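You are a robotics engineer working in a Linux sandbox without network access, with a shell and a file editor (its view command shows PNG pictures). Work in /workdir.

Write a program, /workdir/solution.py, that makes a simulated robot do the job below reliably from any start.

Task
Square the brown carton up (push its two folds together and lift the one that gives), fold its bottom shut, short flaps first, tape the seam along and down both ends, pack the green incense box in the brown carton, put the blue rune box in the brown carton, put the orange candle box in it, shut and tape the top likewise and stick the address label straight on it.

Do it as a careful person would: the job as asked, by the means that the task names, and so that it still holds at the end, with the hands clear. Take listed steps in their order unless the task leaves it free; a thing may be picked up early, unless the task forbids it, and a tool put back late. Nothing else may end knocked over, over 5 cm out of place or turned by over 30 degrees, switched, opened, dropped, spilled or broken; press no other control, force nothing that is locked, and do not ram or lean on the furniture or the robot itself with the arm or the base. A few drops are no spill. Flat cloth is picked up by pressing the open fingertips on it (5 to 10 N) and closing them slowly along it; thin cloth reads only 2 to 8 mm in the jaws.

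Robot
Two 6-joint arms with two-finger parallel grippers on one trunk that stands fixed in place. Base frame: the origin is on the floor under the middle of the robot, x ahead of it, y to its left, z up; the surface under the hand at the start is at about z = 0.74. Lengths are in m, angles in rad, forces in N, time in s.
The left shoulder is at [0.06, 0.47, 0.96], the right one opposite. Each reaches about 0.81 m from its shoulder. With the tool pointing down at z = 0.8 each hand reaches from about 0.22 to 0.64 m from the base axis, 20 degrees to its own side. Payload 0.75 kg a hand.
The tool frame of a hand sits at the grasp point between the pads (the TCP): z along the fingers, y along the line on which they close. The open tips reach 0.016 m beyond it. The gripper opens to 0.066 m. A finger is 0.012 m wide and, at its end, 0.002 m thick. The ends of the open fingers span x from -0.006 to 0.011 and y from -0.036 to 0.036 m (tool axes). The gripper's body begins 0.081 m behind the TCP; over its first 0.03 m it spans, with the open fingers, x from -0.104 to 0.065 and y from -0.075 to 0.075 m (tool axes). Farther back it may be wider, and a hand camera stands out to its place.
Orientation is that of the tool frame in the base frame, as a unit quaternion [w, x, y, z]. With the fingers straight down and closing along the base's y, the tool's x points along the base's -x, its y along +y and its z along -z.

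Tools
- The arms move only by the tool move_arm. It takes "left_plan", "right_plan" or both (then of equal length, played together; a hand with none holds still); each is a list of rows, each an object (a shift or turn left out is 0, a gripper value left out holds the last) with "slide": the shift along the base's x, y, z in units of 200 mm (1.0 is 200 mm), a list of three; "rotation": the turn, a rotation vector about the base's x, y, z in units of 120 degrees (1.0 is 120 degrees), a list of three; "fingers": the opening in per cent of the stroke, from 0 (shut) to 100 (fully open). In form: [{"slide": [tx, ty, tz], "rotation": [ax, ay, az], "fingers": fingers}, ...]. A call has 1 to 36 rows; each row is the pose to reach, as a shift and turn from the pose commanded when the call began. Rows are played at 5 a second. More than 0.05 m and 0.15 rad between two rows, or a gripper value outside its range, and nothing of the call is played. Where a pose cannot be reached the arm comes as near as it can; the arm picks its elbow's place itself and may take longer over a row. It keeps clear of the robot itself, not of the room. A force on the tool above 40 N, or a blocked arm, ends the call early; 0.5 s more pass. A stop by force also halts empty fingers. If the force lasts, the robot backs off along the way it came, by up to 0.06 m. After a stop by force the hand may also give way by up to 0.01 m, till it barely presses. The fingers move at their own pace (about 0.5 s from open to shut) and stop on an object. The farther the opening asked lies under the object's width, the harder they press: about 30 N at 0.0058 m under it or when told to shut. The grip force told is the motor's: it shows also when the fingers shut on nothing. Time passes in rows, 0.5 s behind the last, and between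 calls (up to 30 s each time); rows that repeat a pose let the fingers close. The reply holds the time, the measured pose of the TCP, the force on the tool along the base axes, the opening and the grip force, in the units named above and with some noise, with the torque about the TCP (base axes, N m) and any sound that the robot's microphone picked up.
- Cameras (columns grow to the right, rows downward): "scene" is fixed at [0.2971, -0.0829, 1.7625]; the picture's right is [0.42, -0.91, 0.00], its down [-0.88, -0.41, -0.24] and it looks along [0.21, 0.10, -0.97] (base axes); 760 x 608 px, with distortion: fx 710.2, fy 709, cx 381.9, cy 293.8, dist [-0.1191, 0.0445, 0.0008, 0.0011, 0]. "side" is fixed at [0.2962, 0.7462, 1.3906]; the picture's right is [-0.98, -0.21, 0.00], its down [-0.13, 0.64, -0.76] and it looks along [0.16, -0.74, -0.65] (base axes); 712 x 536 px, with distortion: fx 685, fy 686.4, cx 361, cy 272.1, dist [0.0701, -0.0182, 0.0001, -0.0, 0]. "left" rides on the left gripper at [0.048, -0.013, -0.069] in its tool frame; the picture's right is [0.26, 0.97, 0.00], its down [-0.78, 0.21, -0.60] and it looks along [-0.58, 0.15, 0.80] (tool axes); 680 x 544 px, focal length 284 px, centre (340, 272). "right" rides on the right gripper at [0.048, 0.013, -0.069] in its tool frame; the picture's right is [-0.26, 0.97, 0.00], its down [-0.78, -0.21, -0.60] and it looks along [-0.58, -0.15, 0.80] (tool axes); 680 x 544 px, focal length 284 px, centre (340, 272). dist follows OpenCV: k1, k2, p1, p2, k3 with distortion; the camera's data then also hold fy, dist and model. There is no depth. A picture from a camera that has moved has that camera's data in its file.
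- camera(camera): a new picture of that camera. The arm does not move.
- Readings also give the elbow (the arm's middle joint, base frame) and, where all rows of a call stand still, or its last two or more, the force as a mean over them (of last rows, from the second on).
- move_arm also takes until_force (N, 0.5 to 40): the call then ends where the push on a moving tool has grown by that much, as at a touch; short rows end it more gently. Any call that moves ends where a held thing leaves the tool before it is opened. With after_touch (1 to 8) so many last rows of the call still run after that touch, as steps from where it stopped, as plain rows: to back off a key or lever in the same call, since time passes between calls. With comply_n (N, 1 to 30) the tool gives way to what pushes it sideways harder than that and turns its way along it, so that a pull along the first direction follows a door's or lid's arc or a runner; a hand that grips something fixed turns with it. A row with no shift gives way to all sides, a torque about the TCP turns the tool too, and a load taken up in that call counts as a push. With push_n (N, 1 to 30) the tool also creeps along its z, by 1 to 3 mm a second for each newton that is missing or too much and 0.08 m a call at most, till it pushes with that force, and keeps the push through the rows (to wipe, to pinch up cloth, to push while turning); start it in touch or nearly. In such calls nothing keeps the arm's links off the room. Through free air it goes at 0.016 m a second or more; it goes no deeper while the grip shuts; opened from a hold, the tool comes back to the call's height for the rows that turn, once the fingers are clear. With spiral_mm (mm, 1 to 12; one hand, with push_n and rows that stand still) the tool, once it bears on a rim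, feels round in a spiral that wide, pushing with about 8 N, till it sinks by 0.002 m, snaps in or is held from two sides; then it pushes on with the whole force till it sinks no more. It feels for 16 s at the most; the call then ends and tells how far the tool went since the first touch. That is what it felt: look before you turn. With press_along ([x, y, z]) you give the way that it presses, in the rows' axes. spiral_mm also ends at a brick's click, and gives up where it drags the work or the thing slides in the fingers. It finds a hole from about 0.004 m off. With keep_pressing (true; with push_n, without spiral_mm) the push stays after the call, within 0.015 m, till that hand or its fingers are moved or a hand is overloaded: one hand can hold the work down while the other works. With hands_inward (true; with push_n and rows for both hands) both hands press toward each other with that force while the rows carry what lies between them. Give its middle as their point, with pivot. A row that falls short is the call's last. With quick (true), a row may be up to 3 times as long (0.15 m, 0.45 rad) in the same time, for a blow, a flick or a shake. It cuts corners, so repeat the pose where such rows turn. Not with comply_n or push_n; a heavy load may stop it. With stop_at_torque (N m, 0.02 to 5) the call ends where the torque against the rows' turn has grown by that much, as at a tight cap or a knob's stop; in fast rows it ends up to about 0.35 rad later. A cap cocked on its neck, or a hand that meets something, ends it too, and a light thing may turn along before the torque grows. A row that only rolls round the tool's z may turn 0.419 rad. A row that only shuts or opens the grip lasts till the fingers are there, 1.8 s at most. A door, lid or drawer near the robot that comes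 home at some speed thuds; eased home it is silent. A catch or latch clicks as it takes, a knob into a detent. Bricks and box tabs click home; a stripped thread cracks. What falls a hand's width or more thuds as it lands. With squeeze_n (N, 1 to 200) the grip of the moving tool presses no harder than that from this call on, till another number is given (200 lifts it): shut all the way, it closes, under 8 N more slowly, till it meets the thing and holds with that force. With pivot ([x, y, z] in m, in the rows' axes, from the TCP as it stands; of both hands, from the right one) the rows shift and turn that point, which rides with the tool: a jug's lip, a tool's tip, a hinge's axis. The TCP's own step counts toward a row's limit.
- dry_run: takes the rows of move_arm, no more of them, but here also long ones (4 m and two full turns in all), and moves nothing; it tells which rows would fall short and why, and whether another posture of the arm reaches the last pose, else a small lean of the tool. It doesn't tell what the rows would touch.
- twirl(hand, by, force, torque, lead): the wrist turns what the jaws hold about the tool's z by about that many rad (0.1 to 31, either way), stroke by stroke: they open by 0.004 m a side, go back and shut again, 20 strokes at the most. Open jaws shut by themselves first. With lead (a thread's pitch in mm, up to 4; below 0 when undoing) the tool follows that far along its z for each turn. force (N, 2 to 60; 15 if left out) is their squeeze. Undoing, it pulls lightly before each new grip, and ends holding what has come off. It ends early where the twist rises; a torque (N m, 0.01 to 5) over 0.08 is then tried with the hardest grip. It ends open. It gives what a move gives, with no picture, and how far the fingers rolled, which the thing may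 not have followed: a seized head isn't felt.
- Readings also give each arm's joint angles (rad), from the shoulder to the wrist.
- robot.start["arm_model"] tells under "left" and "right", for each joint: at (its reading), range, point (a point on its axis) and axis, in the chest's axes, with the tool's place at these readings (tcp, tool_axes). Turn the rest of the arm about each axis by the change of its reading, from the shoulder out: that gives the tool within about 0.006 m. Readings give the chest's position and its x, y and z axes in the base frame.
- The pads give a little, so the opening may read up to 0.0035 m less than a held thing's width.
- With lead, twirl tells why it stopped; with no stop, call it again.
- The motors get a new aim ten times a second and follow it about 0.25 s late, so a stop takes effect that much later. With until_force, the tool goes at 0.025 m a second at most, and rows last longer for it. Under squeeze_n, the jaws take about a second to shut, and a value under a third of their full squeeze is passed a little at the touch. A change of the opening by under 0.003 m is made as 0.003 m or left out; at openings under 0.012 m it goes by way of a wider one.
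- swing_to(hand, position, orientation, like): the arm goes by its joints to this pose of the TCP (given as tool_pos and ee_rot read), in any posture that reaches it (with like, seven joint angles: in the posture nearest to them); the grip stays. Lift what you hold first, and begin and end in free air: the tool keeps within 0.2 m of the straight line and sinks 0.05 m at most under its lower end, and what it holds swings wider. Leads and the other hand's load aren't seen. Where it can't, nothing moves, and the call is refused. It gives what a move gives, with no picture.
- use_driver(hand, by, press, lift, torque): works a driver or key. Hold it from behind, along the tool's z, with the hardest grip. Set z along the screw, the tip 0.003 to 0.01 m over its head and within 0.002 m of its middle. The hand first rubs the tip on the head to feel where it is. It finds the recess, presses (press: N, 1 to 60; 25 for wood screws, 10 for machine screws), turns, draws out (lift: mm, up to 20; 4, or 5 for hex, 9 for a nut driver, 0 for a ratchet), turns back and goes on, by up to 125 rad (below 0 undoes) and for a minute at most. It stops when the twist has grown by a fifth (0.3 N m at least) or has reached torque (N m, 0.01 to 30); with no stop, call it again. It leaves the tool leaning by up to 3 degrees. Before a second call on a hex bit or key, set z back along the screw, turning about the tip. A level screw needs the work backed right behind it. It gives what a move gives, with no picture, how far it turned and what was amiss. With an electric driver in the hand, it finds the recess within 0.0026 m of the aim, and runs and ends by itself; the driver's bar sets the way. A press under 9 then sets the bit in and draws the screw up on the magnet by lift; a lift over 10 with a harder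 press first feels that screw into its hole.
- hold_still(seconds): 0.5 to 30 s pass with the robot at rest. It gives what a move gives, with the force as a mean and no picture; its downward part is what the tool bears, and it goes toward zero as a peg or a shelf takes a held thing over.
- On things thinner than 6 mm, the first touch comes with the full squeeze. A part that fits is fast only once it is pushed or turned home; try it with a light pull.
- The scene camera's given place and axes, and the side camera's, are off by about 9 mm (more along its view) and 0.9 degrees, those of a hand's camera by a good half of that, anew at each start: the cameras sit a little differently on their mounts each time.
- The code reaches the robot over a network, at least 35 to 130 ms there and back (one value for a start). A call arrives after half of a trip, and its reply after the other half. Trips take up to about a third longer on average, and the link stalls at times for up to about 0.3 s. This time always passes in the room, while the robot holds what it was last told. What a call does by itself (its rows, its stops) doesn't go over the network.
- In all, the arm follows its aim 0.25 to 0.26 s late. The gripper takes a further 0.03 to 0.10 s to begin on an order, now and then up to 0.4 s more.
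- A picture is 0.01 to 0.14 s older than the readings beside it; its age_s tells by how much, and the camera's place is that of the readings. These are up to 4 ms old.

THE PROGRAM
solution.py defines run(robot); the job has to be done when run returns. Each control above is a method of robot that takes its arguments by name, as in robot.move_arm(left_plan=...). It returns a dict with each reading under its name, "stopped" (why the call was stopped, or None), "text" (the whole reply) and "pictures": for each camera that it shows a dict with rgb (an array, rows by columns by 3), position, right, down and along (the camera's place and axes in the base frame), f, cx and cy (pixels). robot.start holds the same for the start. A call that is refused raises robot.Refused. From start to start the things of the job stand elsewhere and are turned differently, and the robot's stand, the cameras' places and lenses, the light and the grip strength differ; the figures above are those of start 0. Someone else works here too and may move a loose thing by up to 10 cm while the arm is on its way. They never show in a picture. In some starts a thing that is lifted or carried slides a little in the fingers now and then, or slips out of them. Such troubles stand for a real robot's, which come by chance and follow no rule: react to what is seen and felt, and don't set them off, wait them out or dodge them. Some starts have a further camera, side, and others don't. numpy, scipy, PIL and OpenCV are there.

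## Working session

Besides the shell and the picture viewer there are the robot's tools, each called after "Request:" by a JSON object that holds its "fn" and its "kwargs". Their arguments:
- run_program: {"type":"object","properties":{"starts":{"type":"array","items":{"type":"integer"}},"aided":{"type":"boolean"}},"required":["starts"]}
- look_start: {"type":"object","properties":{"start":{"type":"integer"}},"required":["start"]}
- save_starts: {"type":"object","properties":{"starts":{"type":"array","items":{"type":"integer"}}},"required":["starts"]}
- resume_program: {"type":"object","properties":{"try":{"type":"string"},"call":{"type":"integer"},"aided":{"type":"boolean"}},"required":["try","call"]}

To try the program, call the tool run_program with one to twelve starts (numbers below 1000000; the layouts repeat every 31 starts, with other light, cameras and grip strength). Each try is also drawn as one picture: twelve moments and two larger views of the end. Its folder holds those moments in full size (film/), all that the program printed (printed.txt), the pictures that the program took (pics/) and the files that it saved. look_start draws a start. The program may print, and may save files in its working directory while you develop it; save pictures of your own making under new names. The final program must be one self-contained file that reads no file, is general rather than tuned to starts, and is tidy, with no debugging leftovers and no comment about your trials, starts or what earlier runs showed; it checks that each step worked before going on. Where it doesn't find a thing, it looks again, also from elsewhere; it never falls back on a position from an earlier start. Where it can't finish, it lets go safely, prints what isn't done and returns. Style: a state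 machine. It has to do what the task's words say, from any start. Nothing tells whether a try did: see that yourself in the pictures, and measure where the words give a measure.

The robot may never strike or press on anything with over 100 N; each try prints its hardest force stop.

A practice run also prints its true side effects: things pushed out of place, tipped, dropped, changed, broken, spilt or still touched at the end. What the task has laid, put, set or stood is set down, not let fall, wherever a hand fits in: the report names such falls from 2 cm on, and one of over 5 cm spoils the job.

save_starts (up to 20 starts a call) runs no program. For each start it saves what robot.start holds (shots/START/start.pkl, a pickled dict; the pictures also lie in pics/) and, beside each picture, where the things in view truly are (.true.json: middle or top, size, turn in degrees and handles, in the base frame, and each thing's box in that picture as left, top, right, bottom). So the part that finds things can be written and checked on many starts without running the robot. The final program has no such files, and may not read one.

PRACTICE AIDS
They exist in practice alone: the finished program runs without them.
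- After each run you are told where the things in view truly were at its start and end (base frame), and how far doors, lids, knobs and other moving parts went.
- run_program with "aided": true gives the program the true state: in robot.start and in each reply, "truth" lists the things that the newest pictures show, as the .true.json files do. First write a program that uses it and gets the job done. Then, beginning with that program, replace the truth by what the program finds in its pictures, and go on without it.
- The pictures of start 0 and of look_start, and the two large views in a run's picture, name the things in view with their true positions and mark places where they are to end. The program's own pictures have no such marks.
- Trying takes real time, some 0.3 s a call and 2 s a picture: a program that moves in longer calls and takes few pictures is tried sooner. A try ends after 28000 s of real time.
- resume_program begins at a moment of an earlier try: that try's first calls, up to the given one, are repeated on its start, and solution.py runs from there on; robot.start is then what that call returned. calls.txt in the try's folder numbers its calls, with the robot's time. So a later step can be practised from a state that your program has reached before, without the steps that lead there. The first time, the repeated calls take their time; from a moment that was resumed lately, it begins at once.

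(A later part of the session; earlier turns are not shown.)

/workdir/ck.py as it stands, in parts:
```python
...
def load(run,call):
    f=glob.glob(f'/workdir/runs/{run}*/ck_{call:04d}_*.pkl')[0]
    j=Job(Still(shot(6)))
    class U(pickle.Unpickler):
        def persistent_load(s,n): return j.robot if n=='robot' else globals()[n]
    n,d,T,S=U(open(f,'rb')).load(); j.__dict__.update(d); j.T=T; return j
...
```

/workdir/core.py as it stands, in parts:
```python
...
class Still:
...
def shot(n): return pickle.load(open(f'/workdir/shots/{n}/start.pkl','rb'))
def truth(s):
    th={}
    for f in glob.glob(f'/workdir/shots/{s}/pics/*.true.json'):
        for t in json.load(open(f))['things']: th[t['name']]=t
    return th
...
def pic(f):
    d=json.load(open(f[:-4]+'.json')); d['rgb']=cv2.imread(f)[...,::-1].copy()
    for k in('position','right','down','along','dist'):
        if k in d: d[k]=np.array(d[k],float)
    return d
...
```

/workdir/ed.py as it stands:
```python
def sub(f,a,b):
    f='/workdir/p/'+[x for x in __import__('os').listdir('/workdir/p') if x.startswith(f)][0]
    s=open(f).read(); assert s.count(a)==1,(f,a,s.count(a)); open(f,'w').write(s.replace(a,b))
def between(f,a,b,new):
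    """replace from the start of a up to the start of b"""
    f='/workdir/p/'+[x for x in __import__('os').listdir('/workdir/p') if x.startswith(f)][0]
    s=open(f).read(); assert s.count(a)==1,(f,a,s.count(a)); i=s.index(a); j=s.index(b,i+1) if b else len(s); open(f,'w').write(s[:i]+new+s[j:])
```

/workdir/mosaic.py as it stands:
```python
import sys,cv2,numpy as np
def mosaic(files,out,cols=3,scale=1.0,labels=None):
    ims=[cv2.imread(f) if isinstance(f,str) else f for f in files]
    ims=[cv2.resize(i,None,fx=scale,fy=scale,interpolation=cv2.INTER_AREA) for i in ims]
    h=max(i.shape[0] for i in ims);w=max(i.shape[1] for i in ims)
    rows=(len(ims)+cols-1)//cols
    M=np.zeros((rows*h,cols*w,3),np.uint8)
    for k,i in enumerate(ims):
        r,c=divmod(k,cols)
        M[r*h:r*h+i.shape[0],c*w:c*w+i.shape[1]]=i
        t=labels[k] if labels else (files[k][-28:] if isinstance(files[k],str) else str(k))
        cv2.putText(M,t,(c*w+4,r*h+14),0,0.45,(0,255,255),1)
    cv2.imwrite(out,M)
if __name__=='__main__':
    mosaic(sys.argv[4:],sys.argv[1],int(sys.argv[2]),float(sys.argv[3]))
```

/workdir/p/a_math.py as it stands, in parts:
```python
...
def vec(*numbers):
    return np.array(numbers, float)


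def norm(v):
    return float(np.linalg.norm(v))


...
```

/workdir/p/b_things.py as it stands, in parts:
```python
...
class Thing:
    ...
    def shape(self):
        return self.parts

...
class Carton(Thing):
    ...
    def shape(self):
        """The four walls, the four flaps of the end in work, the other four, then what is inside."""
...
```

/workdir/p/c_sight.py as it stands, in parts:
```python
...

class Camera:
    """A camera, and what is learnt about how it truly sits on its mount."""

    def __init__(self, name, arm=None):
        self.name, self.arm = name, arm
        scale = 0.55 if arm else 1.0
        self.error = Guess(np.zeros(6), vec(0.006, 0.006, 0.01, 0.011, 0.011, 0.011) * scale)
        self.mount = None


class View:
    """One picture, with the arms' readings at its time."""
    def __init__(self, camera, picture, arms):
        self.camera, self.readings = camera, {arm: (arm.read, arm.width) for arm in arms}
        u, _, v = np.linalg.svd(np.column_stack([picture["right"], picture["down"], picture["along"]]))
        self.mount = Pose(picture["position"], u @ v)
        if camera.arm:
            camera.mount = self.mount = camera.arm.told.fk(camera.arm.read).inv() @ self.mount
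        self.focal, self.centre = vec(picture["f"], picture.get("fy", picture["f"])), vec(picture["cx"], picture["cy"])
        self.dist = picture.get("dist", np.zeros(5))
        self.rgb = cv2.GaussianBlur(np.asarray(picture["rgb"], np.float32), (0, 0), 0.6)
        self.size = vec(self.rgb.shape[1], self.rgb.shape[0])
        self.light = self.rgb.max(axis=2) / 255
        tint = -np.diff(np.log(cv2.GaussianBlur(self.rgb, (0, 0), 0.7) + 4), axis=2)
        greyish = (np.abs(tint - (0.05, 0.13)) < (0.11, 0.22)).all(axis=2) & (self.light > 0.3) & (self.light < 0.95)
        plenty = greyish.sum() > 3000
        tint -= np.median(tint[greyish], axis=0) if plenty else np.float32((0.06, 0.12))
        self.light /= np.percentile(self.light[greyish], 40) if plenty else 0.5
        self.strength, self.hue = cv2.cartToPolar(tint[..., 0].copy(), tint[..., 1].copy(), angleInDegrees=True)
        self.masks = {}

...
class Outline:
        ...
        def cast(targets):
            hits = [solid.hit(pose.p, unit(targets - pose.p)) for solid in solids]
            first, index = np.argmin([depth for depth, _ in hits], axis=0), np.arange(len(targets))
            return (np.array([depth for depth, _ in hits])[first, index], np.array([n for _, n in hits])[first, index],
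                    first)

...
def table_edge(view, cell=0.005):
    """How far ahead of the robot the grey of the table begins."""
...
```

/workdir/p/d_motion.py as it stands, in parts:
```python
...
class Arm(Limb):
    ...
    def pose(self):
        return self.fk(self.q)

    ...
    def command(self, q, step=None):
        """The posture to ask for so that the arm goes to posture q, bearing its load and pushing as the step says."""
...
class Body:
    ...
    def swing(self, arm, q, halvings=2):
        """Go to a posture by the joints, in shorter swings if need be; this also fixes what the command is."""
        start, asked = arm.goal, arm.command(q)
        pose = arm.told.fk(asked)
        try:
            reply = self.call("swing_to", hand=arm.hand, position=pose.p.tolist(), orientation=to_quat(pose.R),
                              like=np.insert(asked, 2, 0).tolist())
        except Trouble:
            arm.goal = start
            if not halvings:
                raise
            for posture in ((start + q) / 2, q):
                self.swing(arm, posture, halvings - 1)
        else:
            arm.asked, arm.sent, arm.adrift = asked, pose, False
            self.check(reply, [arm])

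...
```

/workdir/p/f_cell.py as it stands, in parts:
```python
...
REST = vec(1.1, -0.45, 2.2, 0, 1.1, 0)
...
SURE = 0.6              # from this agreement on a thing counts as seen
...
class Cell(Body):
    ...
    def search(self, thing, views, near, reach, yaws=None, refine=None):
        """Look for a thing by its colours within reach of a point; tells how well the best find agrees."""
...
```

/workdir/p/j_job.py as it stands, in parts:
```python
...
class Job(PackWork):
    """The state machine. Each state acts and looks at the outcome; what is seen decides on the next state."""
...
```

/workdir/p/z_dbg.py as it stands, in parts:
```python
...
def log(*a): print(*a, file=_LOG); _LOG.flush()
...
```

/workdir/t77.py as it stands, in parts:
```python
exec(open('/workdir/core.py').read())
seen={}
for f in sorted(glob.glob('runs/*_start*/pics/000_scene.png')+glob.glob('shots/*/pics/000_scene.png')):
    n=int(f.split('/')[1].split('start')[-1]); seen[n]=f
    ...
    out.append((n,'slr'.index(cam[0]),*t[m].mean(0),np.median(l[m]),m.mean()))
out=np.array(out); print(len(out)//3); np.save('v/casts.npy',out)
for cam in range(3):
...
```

```bash
cd /workdir && export OMP_NUM_THREADS=1 OPENBLAS_NUM_THREADS=1; cat > t78.py <<'E'
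import glob,cv2,numpy as np,json
seen={}
for f in sorted(glob.glob('runs/*_start*/pics/000_scene.png')+glob.glob('shots/*/pics/000_scene.png')):
    n=int(f.split('/')[1].split('start')[-1]); seen[n]=f
out=[]
for n,f in sorted(seen.items()):
  for k,cam in enumerate(('scene','left','right')):
    im=cv2.imread(f.replace('scene',cam)).astype('f4'); g=im.mean(2); b=cv2.GaussianBlur(g,(0,0),1.5)
    flat=(b>60); noise=np.median(np.abs(g-b)[flat])*1.48
    gr=lambda a:np.hypot(cv2.Sobel(a,cv2.CV_32F,1,0),cv2.Sobel(a,cv2.CV_32F,0,1))
    sharp=np.percentile(gr(g),99.5)/np.percentile(gr(b),99.5)
    d=json.load(open(f.replace('scene',cam)[:-4]+'.json'))
    out.append((n,k,noise,sharp,(im.max(2)>250).mean(),np.median(g),d['f'],*d['position'],im.shape[1]))
out=np.array(out)
for cam in range(3):
  O=out[out[:,1]==cam]
  for c,name in ((2,'noise'),(3,'sharp'),(4,'clip'),(5,'med'))+(((6,'f'),(7,'x'),(8,'y'),(9,'z'),(10,'w')) if cam==0 else ((6,'f'),)):
    o=O[np.argsort(O[:,c])]; print(cam,name,'%.2f %.2f |'%(O[:,c].mean(),O[:,c].std()),' '.join('%d:%.2f'%(r[0],r[c]) for r in o[:4]),'...',' '.join('%d:%.2f'%(r[0],r[c]) for r in o[-4:]))
E
python3 t78.py; grep -n "class Body" -A60 p/d_motion.py | sed -n 1,80p; grep -n "def picture" -A8 p/d_motion.py; grep -n "\.light\|\.rgb\|\.strength\|\.hue" p/[d-j]*.py
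```

```text
0 noise 1.60 0.51 | 1051:0.78 1095:0.82 237:0.83 46:0.87 ... 1093:2.69 1157:2.70 1092:2.72 1075:2.80
0 sharp 2.23 0.17 | 1049:1.65 1100:1.76 311:1.77 37:1.85 ... 1135:2.54 56:2.55 4:2.55 22:2.55
0 clip 0.00 0.01 | 0:0.00 1158:0.00 1153:0.00 36:0.00 ... 334:0.03 37:0.04 71:0.05 108:0.06
0 med 82.91 8.45 | 230:59.00 1120:61.67 1061:65.00 24:67.67 ... 1117:105.33 1128:113.67 62:115.33 37:123.00
0 f 667.14 69.65 | 1117:423.40 243:430.10 1080:439.80 1100:469.20 ... 48:742.20 46:742.20 1156:742.20 3:742.20
0 x 0.18 0.16 | 314:-0.09 1006:-0.09 241:-0.09 1070:-0.08 ... 1093:0.57 71:0.57 13:0.58 1009:0.68
0 y -0.04 0.14 | 1144:-0.45 258:-0.43 1081:-0.38 1082:-0.35 ... 5:0.25 1115:0.27 163:0.29 334:0.39
0 z 1.91 0.15 | 186:1.72 56:1.73 1116:1.73 310:1.73 ... 1142:2.20 3:2.20 71:2.21 1094:2.22
0 w 760.00 0.00 | 0:760.00 1:760.00 2:760.00 3:760.00 ... 1155:760.00 1156:760.00 1157:760.00 1158:760.00
1 noise 1.83 0.53 | 226:0.88 1038:0.99 1014:1.01 1001:1.02 ... 340:2.98 36:3.06 12:3.18 1026:3.23
1 sharp 2.13 0.30 | 19:1.57 333:1.57 1028:1.57 1139:1.58 ... 1134:2.75 14:2.78 320:2.80 322:2.82
1 clip 0.00 0.01 | 1158:0.00 37:0.00 38:0.00 40:0.00 ... 48:0.03 1135:0.03 30:0.09 322:0.10
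1 med 98.89 10.34 | 313:55.67 1129:71.33 19:73.33 1073:73.67 ... 219:125.67 93:131.00 30:132.33 322:141.33
1 f 283.60 0.00 | 0:283.60 1:283.60 2:283.60 3:283.60 ... 1155:283.60 1156:283.60 1157:283.60 1158:283.60
2 noise 1.61 0.52 | 247:0.77 1148:0.79 245:0.82 32:0.82 ... 1036:2.72 237:2.73 1100:2.83 1119:2.87
2 sharp 2.06 0.28 | 179:1.49 1020:1.49 340:1.57 247:1.59 ... 77:2.73 1075:2.81 1103:2.85 1071:2.86
2 clip 0.00 0.00 | 1142:0.00 1158:0.00 1157:0.00 1145:0.00 ... 1151:0.02 1005:0.02 1104:0.02 324:0.03
2 med 95.44 8.36 | 163:72.00 1150:72.33 1149:76.67 327:77.67 ... 1156:113.33 1076:117.67 324:126.33 1005:131.00
2 f 283.60 0.00 | 0:283.60 1:283.60 2:283.60 3:283.60 ... 1155:283.60 1156:283.60 1157:283.60 1158:283.60
115:class Body:
116-    """Both arms and the cameras, in true (calibrated) coordinates."""
117-
118-    def __init__(self, robot):
119-        self.robot = robot
120-        self.arms = self.left, self.right = Arm("left", 1), Arm("right", -1)
121-        self.scene = Camera("scene")
122-        self.heard = ""
123-        for arm in self.arms:
124-            arm.take(robot.start)
125-            arm.restart(robot.start)
126-            View(arm.camera, robot.start["pictures"][arm.hand], self.arms)
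127-
128-    def other(self, arm):
129-        return self.left if arm is self.right else self.right
130-
131-    def call(self, name, **arguments):
132-        try:
133-            reply = getattr(self.robot, name)(**arguments)
134-        except self.robot.Refused as refusal:
135-            raise Trouble(f"{name} was refused: {refusal}") from None
136-        if "left_tool_pos" in reply:
137-            for arm in self.arms:
138-                arm.take(reply)
139-        self.heard += str(reply.get("heard") or "")
140-        return reply
141-
142-    def listen(self):
143-        """What has been heard since this was last asked."""
144-        heard, self.heard = self.heard, ""
145-        return heard
146-
147-    def picture(self, camera):
148-        return View(camera, self.call("camera", camera=camera.name)["pictures"][camera.name], self.arms)
149-
150-    def check(self, reply, arms):
151-        """A stop is trouble, and so is falling short of a pose by more than a little."""
152-        fault = reply["stopped"]
153-        for key in (key for key in reply if "out of reach" in key):
154-            gaps = np.array(re.findall(r"short by ([\d.]+) m and ([\d.]+) rad", str(reply[key])), float)
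155-            if not len(gaps) or (gaps > (0.005, 0.04)).any():
156-                fault = fault or key
157-        if fault:
158-            for arm in arms:
159-                arm.restart(reply)
160-            raise Trouble(fault)
161-
162-    def swing(self, arm, q, halvings=2):
163-        """Go to a posture by the joints, in shorter swings if need be; this also fixes what the command is."""
164-        start, asked = arm.goal, arm.command(q)
165-        pose = arm.told.fk(asked)
166-        try:
167-            reply = self.call("swing_to", hand=arm.hand, position=pose.p.tolist(), orientation=to_quat(pose.R),
168-                              like=np.insert(asked, 2, 0).tolist())
169-        except Trouble:
170-            arm.goal = start
171-            if not halvings:
172-                raise
173-            for posture in ((start + q) / 2, q):
174-                self.swing(arm, posture, halvings - 1)
175-        else:
147:    def picture(self, camera):
148-        return View(camera, self.call("camera", camera=camera.name)["pictures"][camera.name], self.arms)
149-
150-    def check(self, reply, arms):
151-        """A stop is trouble, and so is falling short of a pose by more than a little."""
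152-        fault = reply["stopped"]
153-        for key in (key for key in reply if "out of reach" in key):
154-            gaps = np.array(re.findall(r"short by ([\d.]+) m and ([\d.]+) rad", str(reply[key])), float)
155-            if not len(gaps) or (gaps > (0.005, 0.04)).any():
p/f_cell.py:214:            light = View.sample(view.light, view.project(ground @ across)).mean(1)
p/h_tape.py:346:            seen, strength = view.shows(points), View.sample(view.strength, view.project(points))
```

```bash
cd /workdir && export OMP_NUM_THREADS=1 OPENBLAS_NUM_THREADS=1; cat ed.py; cat > e1.py <<'E'
from ed import *
sub('c_','''class Camera:
    """A camera, and what is learnt about how it truly sits on its mount."""
''','''def cast_of(tints):
    """A camera's colour cast. Of the tints that are common in a picture of the table, the grey top has the coolest."""
    tints = tints[np.abs(tints[:, 1] - 0.65 * tints[:, 0] - 0.08) < 0.2]
    tints = tints[::len(tints) // 1500 + 1]
    alike = np.linalg.norm(tints[:, None] - tints, axis=2) < 0.04
    count, warmth = alike.sum(1), tints.sum(1)
    cool = warmth < warmth[count > count.max() / 4].min() + 0.12
    return tints[alike[np.argmax(count * cool)]].mean(0)


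class Camera:
    """A camera, and what is learnt about its colours and about how it truly sits on its mount."""
''')
sub('c_','''        self.mount = None
''','''        self.mount = self.cast = None
''')
sub('c_','''        greyish = (np.abs(tint - (0.05, 0.13)) < (0.11, 0.22)).all(axis=2) & (self.light > 0.3) & (self.light < 0.95)
        plenty = greyish.sum() > 3000
        tint -= np.median(tint[greyish], axis=0) if plenty else np.float32((0.06, 0.12))
''','''        lit = (self.light > 0.3) & (self.light < 0.95)
        if camera.cast is None:
            camera.cast = cast_of(tint[lit])
        greyish = lit & (np.abs(tint - camera.cast - (-0.01, 0.01)) < (0.11, 0.22)).all(axis=2)
        plenty = greyish.sum() > 3000
        tint -= np.median(tint[greyish], axis=0) if plenty else camera.cast
''')
E
python3 e1.py; cat > t79.py <<'E'
exec(open('/workdir/core.py').read())
seen={}
for f in sorted(glob.glob('runs/*_start*/pics/000_scene.png')+glob.glob('shots/*/pics/000_scene.png')):
    n=int(f.split('/')[1].split('start')[-1]); seen[n]=f
ref={(int(r[0]),int(r[1])):r[2:4] for r in np.load('v/casts.npy')}
j=Job(Still(shot(6))); out=[]
for n,f in sorted(seen.items()):
  for k,cam in enumerate(('scene','left','right')):
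    C=Camera('x'); View(C,pic(f.replace('scene',cam)),j.arms); out.append((n,k,*(C.cast-ref[n,k]),*C.cast))
out=np.array(out)
for cam in range(3):
  O=out[out[:,1]==cam]
  for c in (2,3,4,5):
    o=O[np.argsort(O[:,c])]; print(cam,c,'%.3f %.3f'%(O[:,c].mean(),O[:,c].std()),' '.join('%d:%.2f'%(r[0],r[c]) for r in o[:6]),'...',' '.join('%d:%.2f'%(r[0],r[c]) for r in o[-6:]))
E
python3 t79.py
```

```text
def sub(f,a,b):
    f='/workdir/p/'+[x for x in __import__('os').listdir('/workdir/p') if x.startswith(f)][0]
    s=open(f).read(); assert s.count(a)==1,(f,a,s.count(a)); open(f,'w').write(s.replace(a,b))
def between(f,a,b,new):
    """replace from the start of a up to the start of b"""
    f='/workdir/p/'+[x for x in __import__('os').listdir('/workdir/p') if x.startswith(f)][0]
    s=open(f).read(); assert s.count(a)==1,(f,a,s.count(a)); i=s.index(a); j=s.index(b,i+1) if b else len(s); open(f,'w').write(s[:i]+new+s[j:])
0 2 0.002 0.004 179:-0.01 1075:-0.01 1103:-0.01 1044:-0.00 1014:-0.00 1117:-0.00 ... 230:0.01 161:0.01 1063:0.01 1042:0.01 1110:0.02 19:0.02
0 3 0.007 0.008 37:-0.03 1155:-0.02 1128:-0.02 108:-0.02 334:-0.02 8:-0.02 ... 1122:0.02 1073:0.02 159:0.02 1139:0.02 17:0.02 1156:0.02
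0 4 0.064 0.030 31:-0.04 258:-0.02 1016:0.00 1023:0.00 46:0.01 1080:0.01 ... 1054:0.12 330:0.12 69:0.14 35:0.15 40:0.15 334:0.32
0 5 0.121 0.025 1095:0.06 1082:0.07 31:0.07 1016:0.08 16:0.08 1064:0.08 ... 324:0.18 241:0.18 40:0.18 1054:0.20 334:0.25 24:0.29
1 2 0.011 0.006 4:-0.00 322:-0.00 30:-0.00 1140:0.00 1130:0.00 35:0.00 ... 1003:0.02 1096:0.02 1034:0.02 1114:0.02 1042:0.06 19:0.06
1 3 0.012 0.010 322:-0.01 30:-0.00 1023:0.00 315:0.00 1094:0.00 317:0.00 ... 1013:0.03 1114:0.03 20:0.03 1066:0.03 1042:0.10 19:0.12
1 4 0.066 0.029 1034:-0.04 1080:-0.01 1028:-0.00 339:0.00 338:0.00 1151:0.01 ... 1090:0.13 1155:0.13 1015:0.14 334:0.16 14:0.20 314:0.20
1 5 0.124 0.026 158:0.04 1034:0.05 319:0.06 1038:0.07 16:0.07 11:0.07 ... 1002:0.17 1015:0.18 1009:0.19 1108:0.19 314:0.23 14:0.25
2 2 0.004 0.005 29:-0.01 1088:-0.01 131:-0.00 136:-0.00 1154:-0.00 1063:-0.00 ... 1025:0.01 1126:0.01 1095:0.01 1107:0.01 1128:0.02 315:0.06
2 3 0.003 0.004 19:-0.00 148:-0.00 1061:-0.00 1079:-0.00 1109:-0.00 1020:-0.00 ... 231:0.01 33:0.01 1128:0.01 74:0.01 332:0.01 315:0.05
2 4 0.063 0.027 247:-0.03 1038:-0.01 1072:-0.00 22:-0.00 1031:0.00 1051:0.01 ... 1063:0.12 1102:0.13 317:0.13 4:0.13 29:0.13 315:0.13
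2 5 0.122 0.023 1038:0.06 23:0.07 323:0.07 247:0.07 17:0.07 71:0.07 ... 317:0.17 1115:0.17 1102:0.18 1:0.18 4:0.19 315:0.21
```

```bash
cd /workdir && export OMP_NUM_THREADS=1 OPENBLAS_NUM_THREADS=1; cat > t80.py <<'E'
exec(open('/workdir/core.py').read())
def first_scene(d):
    return sorted(f for f in glob.glob(d+'/pics/*_scene.png') if '/000_' not in f)[0]
def test(d,gain=(1,1,1)):
    n=int(d.split('start')[-1]); j=Job(Still(shot(6))); T=truth(n%31)
    def mod(f):
        p=pic(f); p['rgb']=np.clip(p['rgb']*np.array(gain),0,255).astype('u1'); return p
    View(j.scene,mod(d+'/pics/000_scene.png'),j.arms)
    for a in j.arms: a.read=a.command(REST)-a.offsets.value*0; a.read=REST.copy()
    view=View(j.scene,mod(first_scene(d)),j.arms); j.edge=table_edge(view); out=['e%.2f'%j.edge]
    s=j.search(j.leaflet,[view],(j.edge+0.47,0),0.15,np.radians(np.r_[-36:37:6])); out.append('lf%.2f'%s)
    if s>SURE/2: j.things.append(j.leaflet)
    def go(t,name,*a):
        s=j.search(t,[view],*a); j.things.append(t)
        c=t.pose.p if t is j.feeder else t.centre
        e=norm((c-vec(*T[name]['centre']))[:2]) if name in T else np.nan
        out.append(f"{name.split()[0][:3]}{s:.2f}"+('' if not e>0.06 or t is j.carton and e<0.11 else '!%.2f'%e)+('*' if s<SURE else ''))
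    for t,name in [(b,b.name) for b in j.boxes]+[(j.feeder,'address label'),(j.gun,'red tape gun')]: go(t,name,(0.5,0),0.7)
    for tray,thing in zip(j.trays,(j.feeder,j.gun)):
        s=j.search(tray,[view],thing.centre,0.13); out.append('tr%.2f'%s)
        if s>SURE/2: j.things.append(tray)
    go(j.carton,'brown carton',(0.45,0),0.25)
    print(n,np.round(gain,2),*out,flush=True)
if __name__=='__main__':
    for d in ('runs/133_start334','runs/133_start338'):
        test(d)
    w=lambda t:np.exp([t,0,-0.65*t])
    for d in ('runs/133_start333','runs/133_start336'):
        for g in ((1,1,1),w(0.35),w(-0.3),(0.55,)*3,(0.7,)*3,(1.5,)*3,(1.8,)*3,(1,1.12,1),(1,0.88,1)): test(d,g)
E
time python3 t80.py
```

```text
334 [1 1 1] e0.28 lf1.00 gre1.00 blu0.98 ora0.99 add0.29!0.59* red0.95 tr0.75 tr0.97 bro1.00
338 [1 1 1] e0.19 lf1.00 gre0.11!0.38* blu0.70 ora0.33!0.11* add0.98 red0.89 tr1.00 tr0.96 bro1.00
333 [1 1 1] e0.27 lf1.00 gre0.98 blu1.00 ora0.98 add0.97 red0.96 tr0.99 tr0.95 bro1.00
333 [1.42 1.   0.8 ] e0.27 lf1.00 gre0.98 blu1.00 ora0.97 add0.33!0.60* red0.95 tr0.31 tr0.96 bro0.98
333 [0.74 1.   1.22] e0.27 lf1.00 gre0.98 blu1.00 ora0.98 add0.94 red0.96 tr0.99 tr0.95 bro1.00
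333 [0.55 0.55 0.55] e0.28 lf0.00 gre0.98 blu1.00 ora0.97 add0.98 red0.95 tr0.99 tr0.95 bro1.00
333 [0.7 0.7 0.7] e0.28 lf0.98 gre0.98 blu1.00 ora0.97 add0.98 red0.96 tr0.99 tr0.94 bro1.00
333 [1.5 1.5 1.5] e0.27 lf1.00 gre0.98 blu1.00 ora0.96 add0.96 red0.96 tr0.76 tr0.96 bro1.00
333 [1.8 1.8 1.8] e0.27 lf1.00 gre0.92 blu1.00 ora0.05!0.12* add0.30!0.61* red0.96 tr0.59 tr0.77 bro0.00*
333 [1.   1.12 1.  ] e0.27 lf1.00 gre0.98 blu1.00 ora0.98 add0.97 red0.96 tr0.99 tr0.95 bro1.00
333 [1.   0.88 1.  ] e0.27 lf1.00 gre0.98 blu1.00 ora0.98 add0.97 red0.96 tr0.99 tr0.95 bro1.00
336 [1 1 1] e0.28 lf1.00 gre0.98 blu0.98 ora0.98 add0.97 red0.89 tr0.99 tr0.93 bro0.97
336 [1.42 1.   0.8 ] e0.27 lf0.28 gre0.98 blu0.99 ora0.98 add0.28!0.74* red0.81 tr0.52 tr0.93 bro0.92
336 [0.74 1.   1.22] e0.28 lf1.00 gre0.96 blu0.98 ora0.98 add0.95 red0.94 tr0.99 tr0.92 bro0.98
336 [0.55 0.55 0.55] e0.28 lf0.00 gre0.98 blu0.98 ora0.98 add0.95 red0.88 tr0.99 tr0.92 bro0.98
336 [0.7 0.7 0.7] e0.28 lf0.99 gre0.98 blu0.98 ora0.98 add0.98 red0.89 tr0.99 tr0.92 bro0.98
336 [1.5 1.5 1.5] e0.27 lf0.45 gre0.98 blu0.98 ora0.98 add0.81 red0.91 tr0.99 tr0.92 bro1.00
336 [1.8 1.8 1.8] e0.27 lf0.34 gre0.98 blu0.98 ora0.92 add0.32!0.61* red0.96 tr0.65 tr0.76 bro0.72
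336 [1.   1.12 1.  ] e0.28 lf1.00 gre0.98 blu0.98 ora0.98 add0.98 red0.92 tr0.99 tr0.93 bro0.97
336 [1.   0.88 1.  ] e0.28 lf1.00 gre0.98 blu0.98 ora0.98 add0.96 red0.88 tr0.99 tr0.92 bro0.97
real	0m52.204s
user	0m49.573s
sys	0m2.284s
```

```bash
cd /workdir && export OMP_NUM_THREADS=1 OPENBLAS_NUM_THREADS=1; cat > e1.py <<'E'
from ed import *
between('c_','def cast_of(','class Camera:','''def tint_of(rgb):
    """The log ratios of red to green and of green to blue."""
    return -np.diff(np.log(rgb + 4), axis=-1)


def table_colour(rgb):
    """How a camera shows the grey table: of the colours that are common in a picture of it, that is the coolest."""
    colours = rgb[::14, ::14].reshape(-1, 3)
    light, tint = colours.max(1), tint_of(colours)
    likely = (light > 0.8 * np.median(light)) & (np.abs(tint @ (-0.65, 1) - 0.08) < 0.25)
    colours, tint = colours[likely], tint[likely]
    alike = np.linalg.norm(tint[:, None] - tint, axis=2) < 0.04
    count, warmth = alike.sum(1), tint.sum(1)
    cool = warmth < warmth[count > count.max() / 4].min() + 0.12
    return np.median(colours[alike[np.argmax(count * cool)]], axis=0)


''')
sub('c_','self.mount = self.cast = None','self.mount = self.grey = None')
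between('c_','        self.light = self.rgb.max(axis=2) / 255','        self.strength, self.hue','''        smooth = cv2.GaussianBlur(self.rgb, (0, 0), 0.7)
        if camera.grey is None:
            camera.grey = table_colour(smooth)
        cast, level = tint_of(camera.grey), camera.grey.max()
        tint = tint_of(np.minimum(smooth, camera.grey * 255 / level))       # what is overexposed comes out neutral
        self.light = self.rgb.max(axis=2)
        greyish = ((np.abs(tint - cast - (-0.01, 0.01)) < (0.11, 0.22)).all(axis=2)
                   & (self.light > min(76, 0.75 * level)) & (self.light < 242))
        plenty = greyish.sum() > 3000
        tint -= np.median(tint[greyish], axis=0) if plenty else cast
        self.light /= np.percentile(self.light[greyish], 40) if plenty else level
''')
E
python3 e1.py; sed -i 's/\*(C.cast-ref\[n,k\]),\*C.cast))/*(tint_of(C.grey)-ref[n,k][:2]),C.grey.max()\/ref[n,k][2]))/; s/r\[2:4\]/r[2:5]/; s/for c in (2,3,4,5)/for c in (2,3,4)/' t79.py; python3 t79.py; python3 t80.py
```

```text
0 2 -0.006 0.007 1044:-0.02 1075:-0.02 21:-0.02 176:-0.02 1103:-0.02 17:-0.02 ... 53:0.01 243:0.02 1042:0.02 19:0.02 1115:0.04 1128:0.04
0 3 0.007 0.006 1049:-0.01 1100:-0.01 1117:-0.01 243:-0.01 1116:-0.01 1025:-0.01 ... 367:0.02 17:0.02 53:0.03 1042:0.03 1128:0.05 1115:0.05
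0 4 1.058 0.096 93:0.88 1028:0.90 21:0.90 179:0.91 1093:0.92 1064:0.92 ... 311:1.30 5:1.37 367:1.38 1128:1.47 1115:1.49 243:1.80
1 2 0.003 0.015 1109:-0.02 1079:-0.02 28:-0.02 131:-0.02 1142:-0.02 1094:-0.01 ... 321:0.04 12:0.04 1003:0.04 1158:0.05 1042:0.05 19:0.06
1 3 0.010 0.015 93:-0.01 1125:-0.01 71:-0.01 1094:-0.01 1105:-0.01 1134:-0.01 ... 1066:0.05 328:0.05 29:0.05 1158:0.05 1042:0.09 19:0.13
1 4 1.079 0.092 1:0.90 32:0.91 1086:0.91 14:0.95 1100:0.97 1131:0.97 ... 1128:1.29 1158:1.29 74:1.31 136:1.31 1042:1.70 19:1.71
2 2 -0.004 0.006 1094:-0.02 1104:-0.02 1017:-0.01 176:-0.01 131:-0.01 29:-0.01 ... 245:0.01 315:0.01 1128:0.02 1076:0.02 145:0.03 239:0.03
2 3 -0.000 0.005 1109:-0.01 59:-0.01 1072:-0.01 1020:-0.01 1134:-0.01 1059:-0.01 ... 1133:0.01 77:0.01 17:0.02 1128:0.02 145:0.02 239:0.03
2 4 1.093 0.075 35:0.92 1089:0.94 1132:0.94 1100:0.94 159:0.95 1151:0.96 ... 1126:1.30 59:1.33 28:1.33 1076:1.34 145:1.36 239:1.45
334 [1 1 1] e0.28 lf1.00 gre1.00 blu0.98 ora0.99 add0.97 red0.95 tr0.95 tr0.97 bro0.97
338 [1 1 1] e0.19 lf0.99 gre0.11!0.38* blu0.70 ora0.34!0.11* add0.98 red0.88 tr1.00 tr0.96 bro1.00
333 [1 1 1] e0.27 lf1.00 gre0.98 blu1.00 ora0.98 add0.97 red0.96 tr0.99 tr0.95 bro1.00
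333 [1.42 1.   0.8 ] e0.27 lf1.00 gre0.98 blu1.00 ora0.97 add0.96 red0.95 tr0.92 tr0.95 bro0.98
333 [0.74 1.   1.22] e0.27 lf1.00 gre0.98 blu1.00 ora0.98 add0.94 red0.96 tr0.99 tr0.95 bro1.00
333 [0.55 0.55 0.55] e0.28 lf0.98 gre0.98 blu1.00 ora0.97 add0.98 red0.96 tr0.99 tr0.95 bro1.00
333 [0.7 0.7 0.7] e0.28 lf0.98 gre0.98 blu1.00 ora0.97 add0.98 red0.96 tr0.99 tr0.94 bro1.00
333 [1.5 1.5 1.5] e0.27 lf1.00 gre0.97 blu1.00 ora0.96 add0.96 red0.96 tr0.76 tr0.96 bro1.00
333 [1.8 1.8 1.8] e0.27 lf1.00 gre0.84 blu1.00 ora0.05!0.12* add0.83 red0.96 tr0.32 tr0.74 bro0.00*
333 [1.   1.12 1.  ] e0.27 lf1.00 gre0.98 blu1.00 ora0.98 add0.97 red0.96 tr0.99 tr0.95 bro1.00
333 [1.   0.88 1.  ] e0.27 lf1.00 gre0.98 blu1.00 ora0.98 add0.97 red0.96 tr0.99 tr0.95 bro1.00
336 [1 1 1] e0.28 lf1.00 gre0.98 blu0.98 ora0.98 add0.97 red0.89 tr0.99 tr0.93 bro0.97
336 [1.42 1.   0.8 ] e0.27 lf0.35 gre0.98 blu0.99 ora0.98 add0.81 red0.83 tr0.99 tr0.91 bro0.92
336 [0.74 1.   1.22] e0.28 lf1.00 gre0.96 blu0.98 ora0.98 add0.94 red0.94 tr0.99 tr0.92 bro0.98
336 [0.55 0.55 0.55] e0.28 lf1.00 gre0.98 blu0.98 ora0.98 add0.96 red0.89 tr0.99 tr0.92 bro0.98
336 [0.7 0.7 0.7] e0.28 lf1.00 gre0.98 blu0.98 ora0.98 add0.96 red0.89 tr0.99 tr0.92 bro0.98
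336 [1.5 1.5 1.5] e0.27 lf0.35 gre0.98 blu0.98 ora0.98 add0.81 red0.91 tr0.98 tr0.93 bro1.00
336 [1.8 1.8 1.8] e0.27 lf0.32 gre0.98 blu0.98 ora0.92 add0.79 red0.96 tr0.64 tr0.86 bro0.81
336 [1.   1.12 1.  ] e0.28 lf1.00 gre0.98 blu0.98 ora0.98 add0.98 red0.92 tr0.99 tr0.93 bro0.97
336 [1.   0.88 1.  ] e0.28 lf1.00 gre0.98 blu0.98 ora0.98 add0.96 red0.88 tr0.99 tr0.93 bro0.97
```

```bash
cd /workdir && export OMP_NUM_THREADS=1 OPENBLAS_NUM_THREADS=1; cat > e1.py <<'E'
from ed import *
sub('c_','likely = (light > 0.8 * np.median(light)) & (np.abs','likely = (light > 0.8 * np.median(light)) & (light < 242) & (np.abs')
sub('c_','if plenty else level\n','if plenty else min(level, 127)\n')
E
python3 e1.py; cat > t81.py <<'E'
exec(open('/workdir/core.py').read())
O={'__name__':'old'}; exec(open('old/solution_133.py').read(),O)
j=Job(Still(shot(6)))
for d in sorted(glob.glob('runs/133_*')+glob.glob('runs/129_*')):
  out=[]
  for cam in ('scene','left','right'):
    C=Camera('x'); View(C,pic(f'{d}/pics/000_{cam}.png'),j.arms); D=[]
    fs=sorted(glob.glob(f'{d}/pics/*_{cam}.png'))
    for f in fs[::max(1,len(fs)//14)]:
        p=pic(f); a,b=View(C,p,j.arms),O['View'](O['Camera']('x'),p,j.arms)
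        ta,tb=[np.stack(cv2.polarToCart(v.strength[::20,::20].copy(),v.hue[::20,::20].copy(),angleInDegrees=True),-1) for v in (a,b)]
        D.append((norm(np.median((ta-tb).reshape(-1,2),0)),abs(np.log(a.light.mean()/b.light.mean()))))
    D=np.array(D); out.append('%s %.3f/%.3f %.2f/%.2f'%(cam[0],np.median(D[:,0]),D[:,0].max(),np.median(D[:,1]),D[:,1].max()))
  print(d[-3:],*out,sep='  ')
E
python3 t81.py; sed -n 325,365p p/h_tape.py; grep -n "" runs/133_start338/calls.txt | sed -n 1,2p; ls runs/133_start338/pics/*.png | tail -60 | xargs -n1 basename | tr '\n' ' '
```

```text
325  s 0.000/0.001 0.00/0.01  l 0.003/0.006 0.01/0.03  r 0.001/0.008 0.00/0.02
326  s 0.005/0.007 0.09/0.11  l 0.001/0.004 0.00/0.01  r 0.001/0.004 0.00/0.02
327  s 0.001/0.003 0.01/0.02  l 0.001/0.002 0.00/0.00  r 0.001/0.062 0.01/0.12
328  s 0.009/0.013 0.03/0.05  l 0.009/0.026 0.02/0.04  r 0.000/0.003 0.00/0.02
329  s 0.000/0.001 0.00/0.00  l 0.003/0.011 0.00/0.02  r 0.002/0.011 0.02/0.05
330  s 0.020/0.025 0.06/0.09  l 0.003/0.017 0.01/0.03  r 0.001/0.003 0.00/0.02
331  s 0.001/0.002 0.00/0.00  l 0.004/0.006 0.02/0.03  r 0.001/0.009 0.01/0.03
332  s 0.005/0.007 0.05/0.08  l 0.024/0.152 0.03/0.13  r 0.001/0.010 0.00/0.08
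333  s 0.000/0.001 0.00/0.00  l 0.004/0.076 0.01/0.03  r 0.000/0.001 0.00/0.02
334  s 0.311/0.313 0.00/0.05  l 0.019/0.030 0.02/0.12  r 0.019/0.022 0.01/0.01
335  s 0.001/0.001 0.00/0.01  l 0.000/0.002 0.00/0.01  r 0.000/0.005 0.00/0.00
336  s 0.001/0.001 0.00/0.00  l 0.001/0.003 0.00/0.01  r 0.001/0.008 0.00/0.04
337  s 0.001/0.002 0.00/0.02  l 0.003/0.021 0.00/0.03  r 0.000/0.005 0.00/0.01
338  s 0.009/0.013 0.14/0.17  l 0.003/0.017 0.01/0.03  r 0.002/0.019 0.01/0.02
339  s 0.002/0.004 0.00/0.00  l 0.009/0.026 0.01/0.03  r 0.001/0.007 0.00/0.04
340  s 0.002/0.003 0.01/0.02  l 0.000/0.001 0.00/0.00  r 0.001/0.004 0.00/0.01
            go([strip.at(LANDING, 0.026, 98)] + strip.land(LANDING + 0.008))
        strip.level += np.clip(roller()[2] - ON_TOP, -0.006, 0.006)
        go(strip.begin())

        self.follow({left: holds[3:]}, 0.012)
        self.travel(left, brace.postures[0], 0)
        braces = bracing(carton.top, *brace.option, push)
        self.follow({left: braces[1:3]}, 0.008)
        go(strip.go_on())
        last = roll(strip.down, BRINK - 0.002, TAIL + 0.004, np.interp(right.squeeze, (23, 33), (5.5, 7)))
        go(strip.cut())
        self.follow({left: braces[3:]}, 0.01)
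        self.carry_gun(tape.postures[0])
        return (any(sound for height, sound in first if height < TAIL + 0.014)
                and not any("snap" in sound for height, sound in first + last if height > TAIL + 0.014))

    def tape_shows(self, views, line, aside):
        """How much stronger in colour a line on the carton is than the card so far aside (nan where hidden)."""
        points = self.carton.top @ (line[:, None] + Y * vec(-0.007, 0.007, -aside, aside)[:, None])
        votes = []
        for view in views:
            seen, strength = view.shows(points), View.sample(view.strength, view.project(points))
            card = np.median(strength[:, 2:][seen[:, 2:]]) if seen[:, 2:].any() else np.nan
            votes.append(np.where(seen[:, :2].all(1), strength[:, :2].min(1) - card, np.nan))
        return np.fmax.reduce(votes)

    def look_at_tape(self):
        """Whether tape covers the whole seam, and whether it goes down the left end; also reads the long flaps."""
        carton, views = self.carton, self.look_round()
        share = self.locate(views, **{name: (90, 0) for name in carton.FLAPS})
        seam = self.tape_shows(views, np.linspace((-0.1, 0, BOARD), (0.1, 0, BOARD), 17), 0.062)
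        if share < SURE or (seam > TAPE_SHOWS).mean() < 0.3:
            if self.locate(views, near=(50, 25), far=(50, 25)) < SURE:
                raise Trouble("the carton is not as expected")
            return False, False
        facing = [view for view in views if (carton.top.inv() @ view.pose.p)[0] > HALF_LENGTH + 0.08] or views
        tail = self.tape_shows(facing, np.linspace((HALF_LENGTH, 0, -0.008), (HALF_LENGTH, 0, -0.036), 5), 0.05)
        return not (seam < TAPE_SHOWS).any(), not (tail < TAPE_SHOWS).any()
1:1 1.0 s swing_to
2:2 1.8 s swing_to
605_right.png 606_scene.png 612_scene.png 613_left.png 614_right.png 618_left.png 620_right.png 621_scene.png 628_scene.png 629_left.png 630_right.png 656_left.png 658_right.png 659_scene.png 663_scene.png 664_left.png 665_right.png 668_left.png 670_right.png 671_scene.png 677_scene.png 678_left.png 679_right.png 683_left.png 685_right.png 686_scene.png 687_scene.png 691_right.png 694_right.png 712_left.png 713_scene.png 721_scene.png 722_left.png 723_right.png 762_left.png 763_scene.png 779_right.png 780_scene.png 781_scene.png 786_left.png 789_left.png 795_left.png 797_right.png 798_scene.png 799_scene.png 801_left.png 803_left.png 809_left.png 811_right.png 812_scene.png 813_scene.png 815_left.png 818_left.png 828_scene.png 829_left.png 830_right.png 831_scene.png 843_left.png 845_right.png 846_scene.png 
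```

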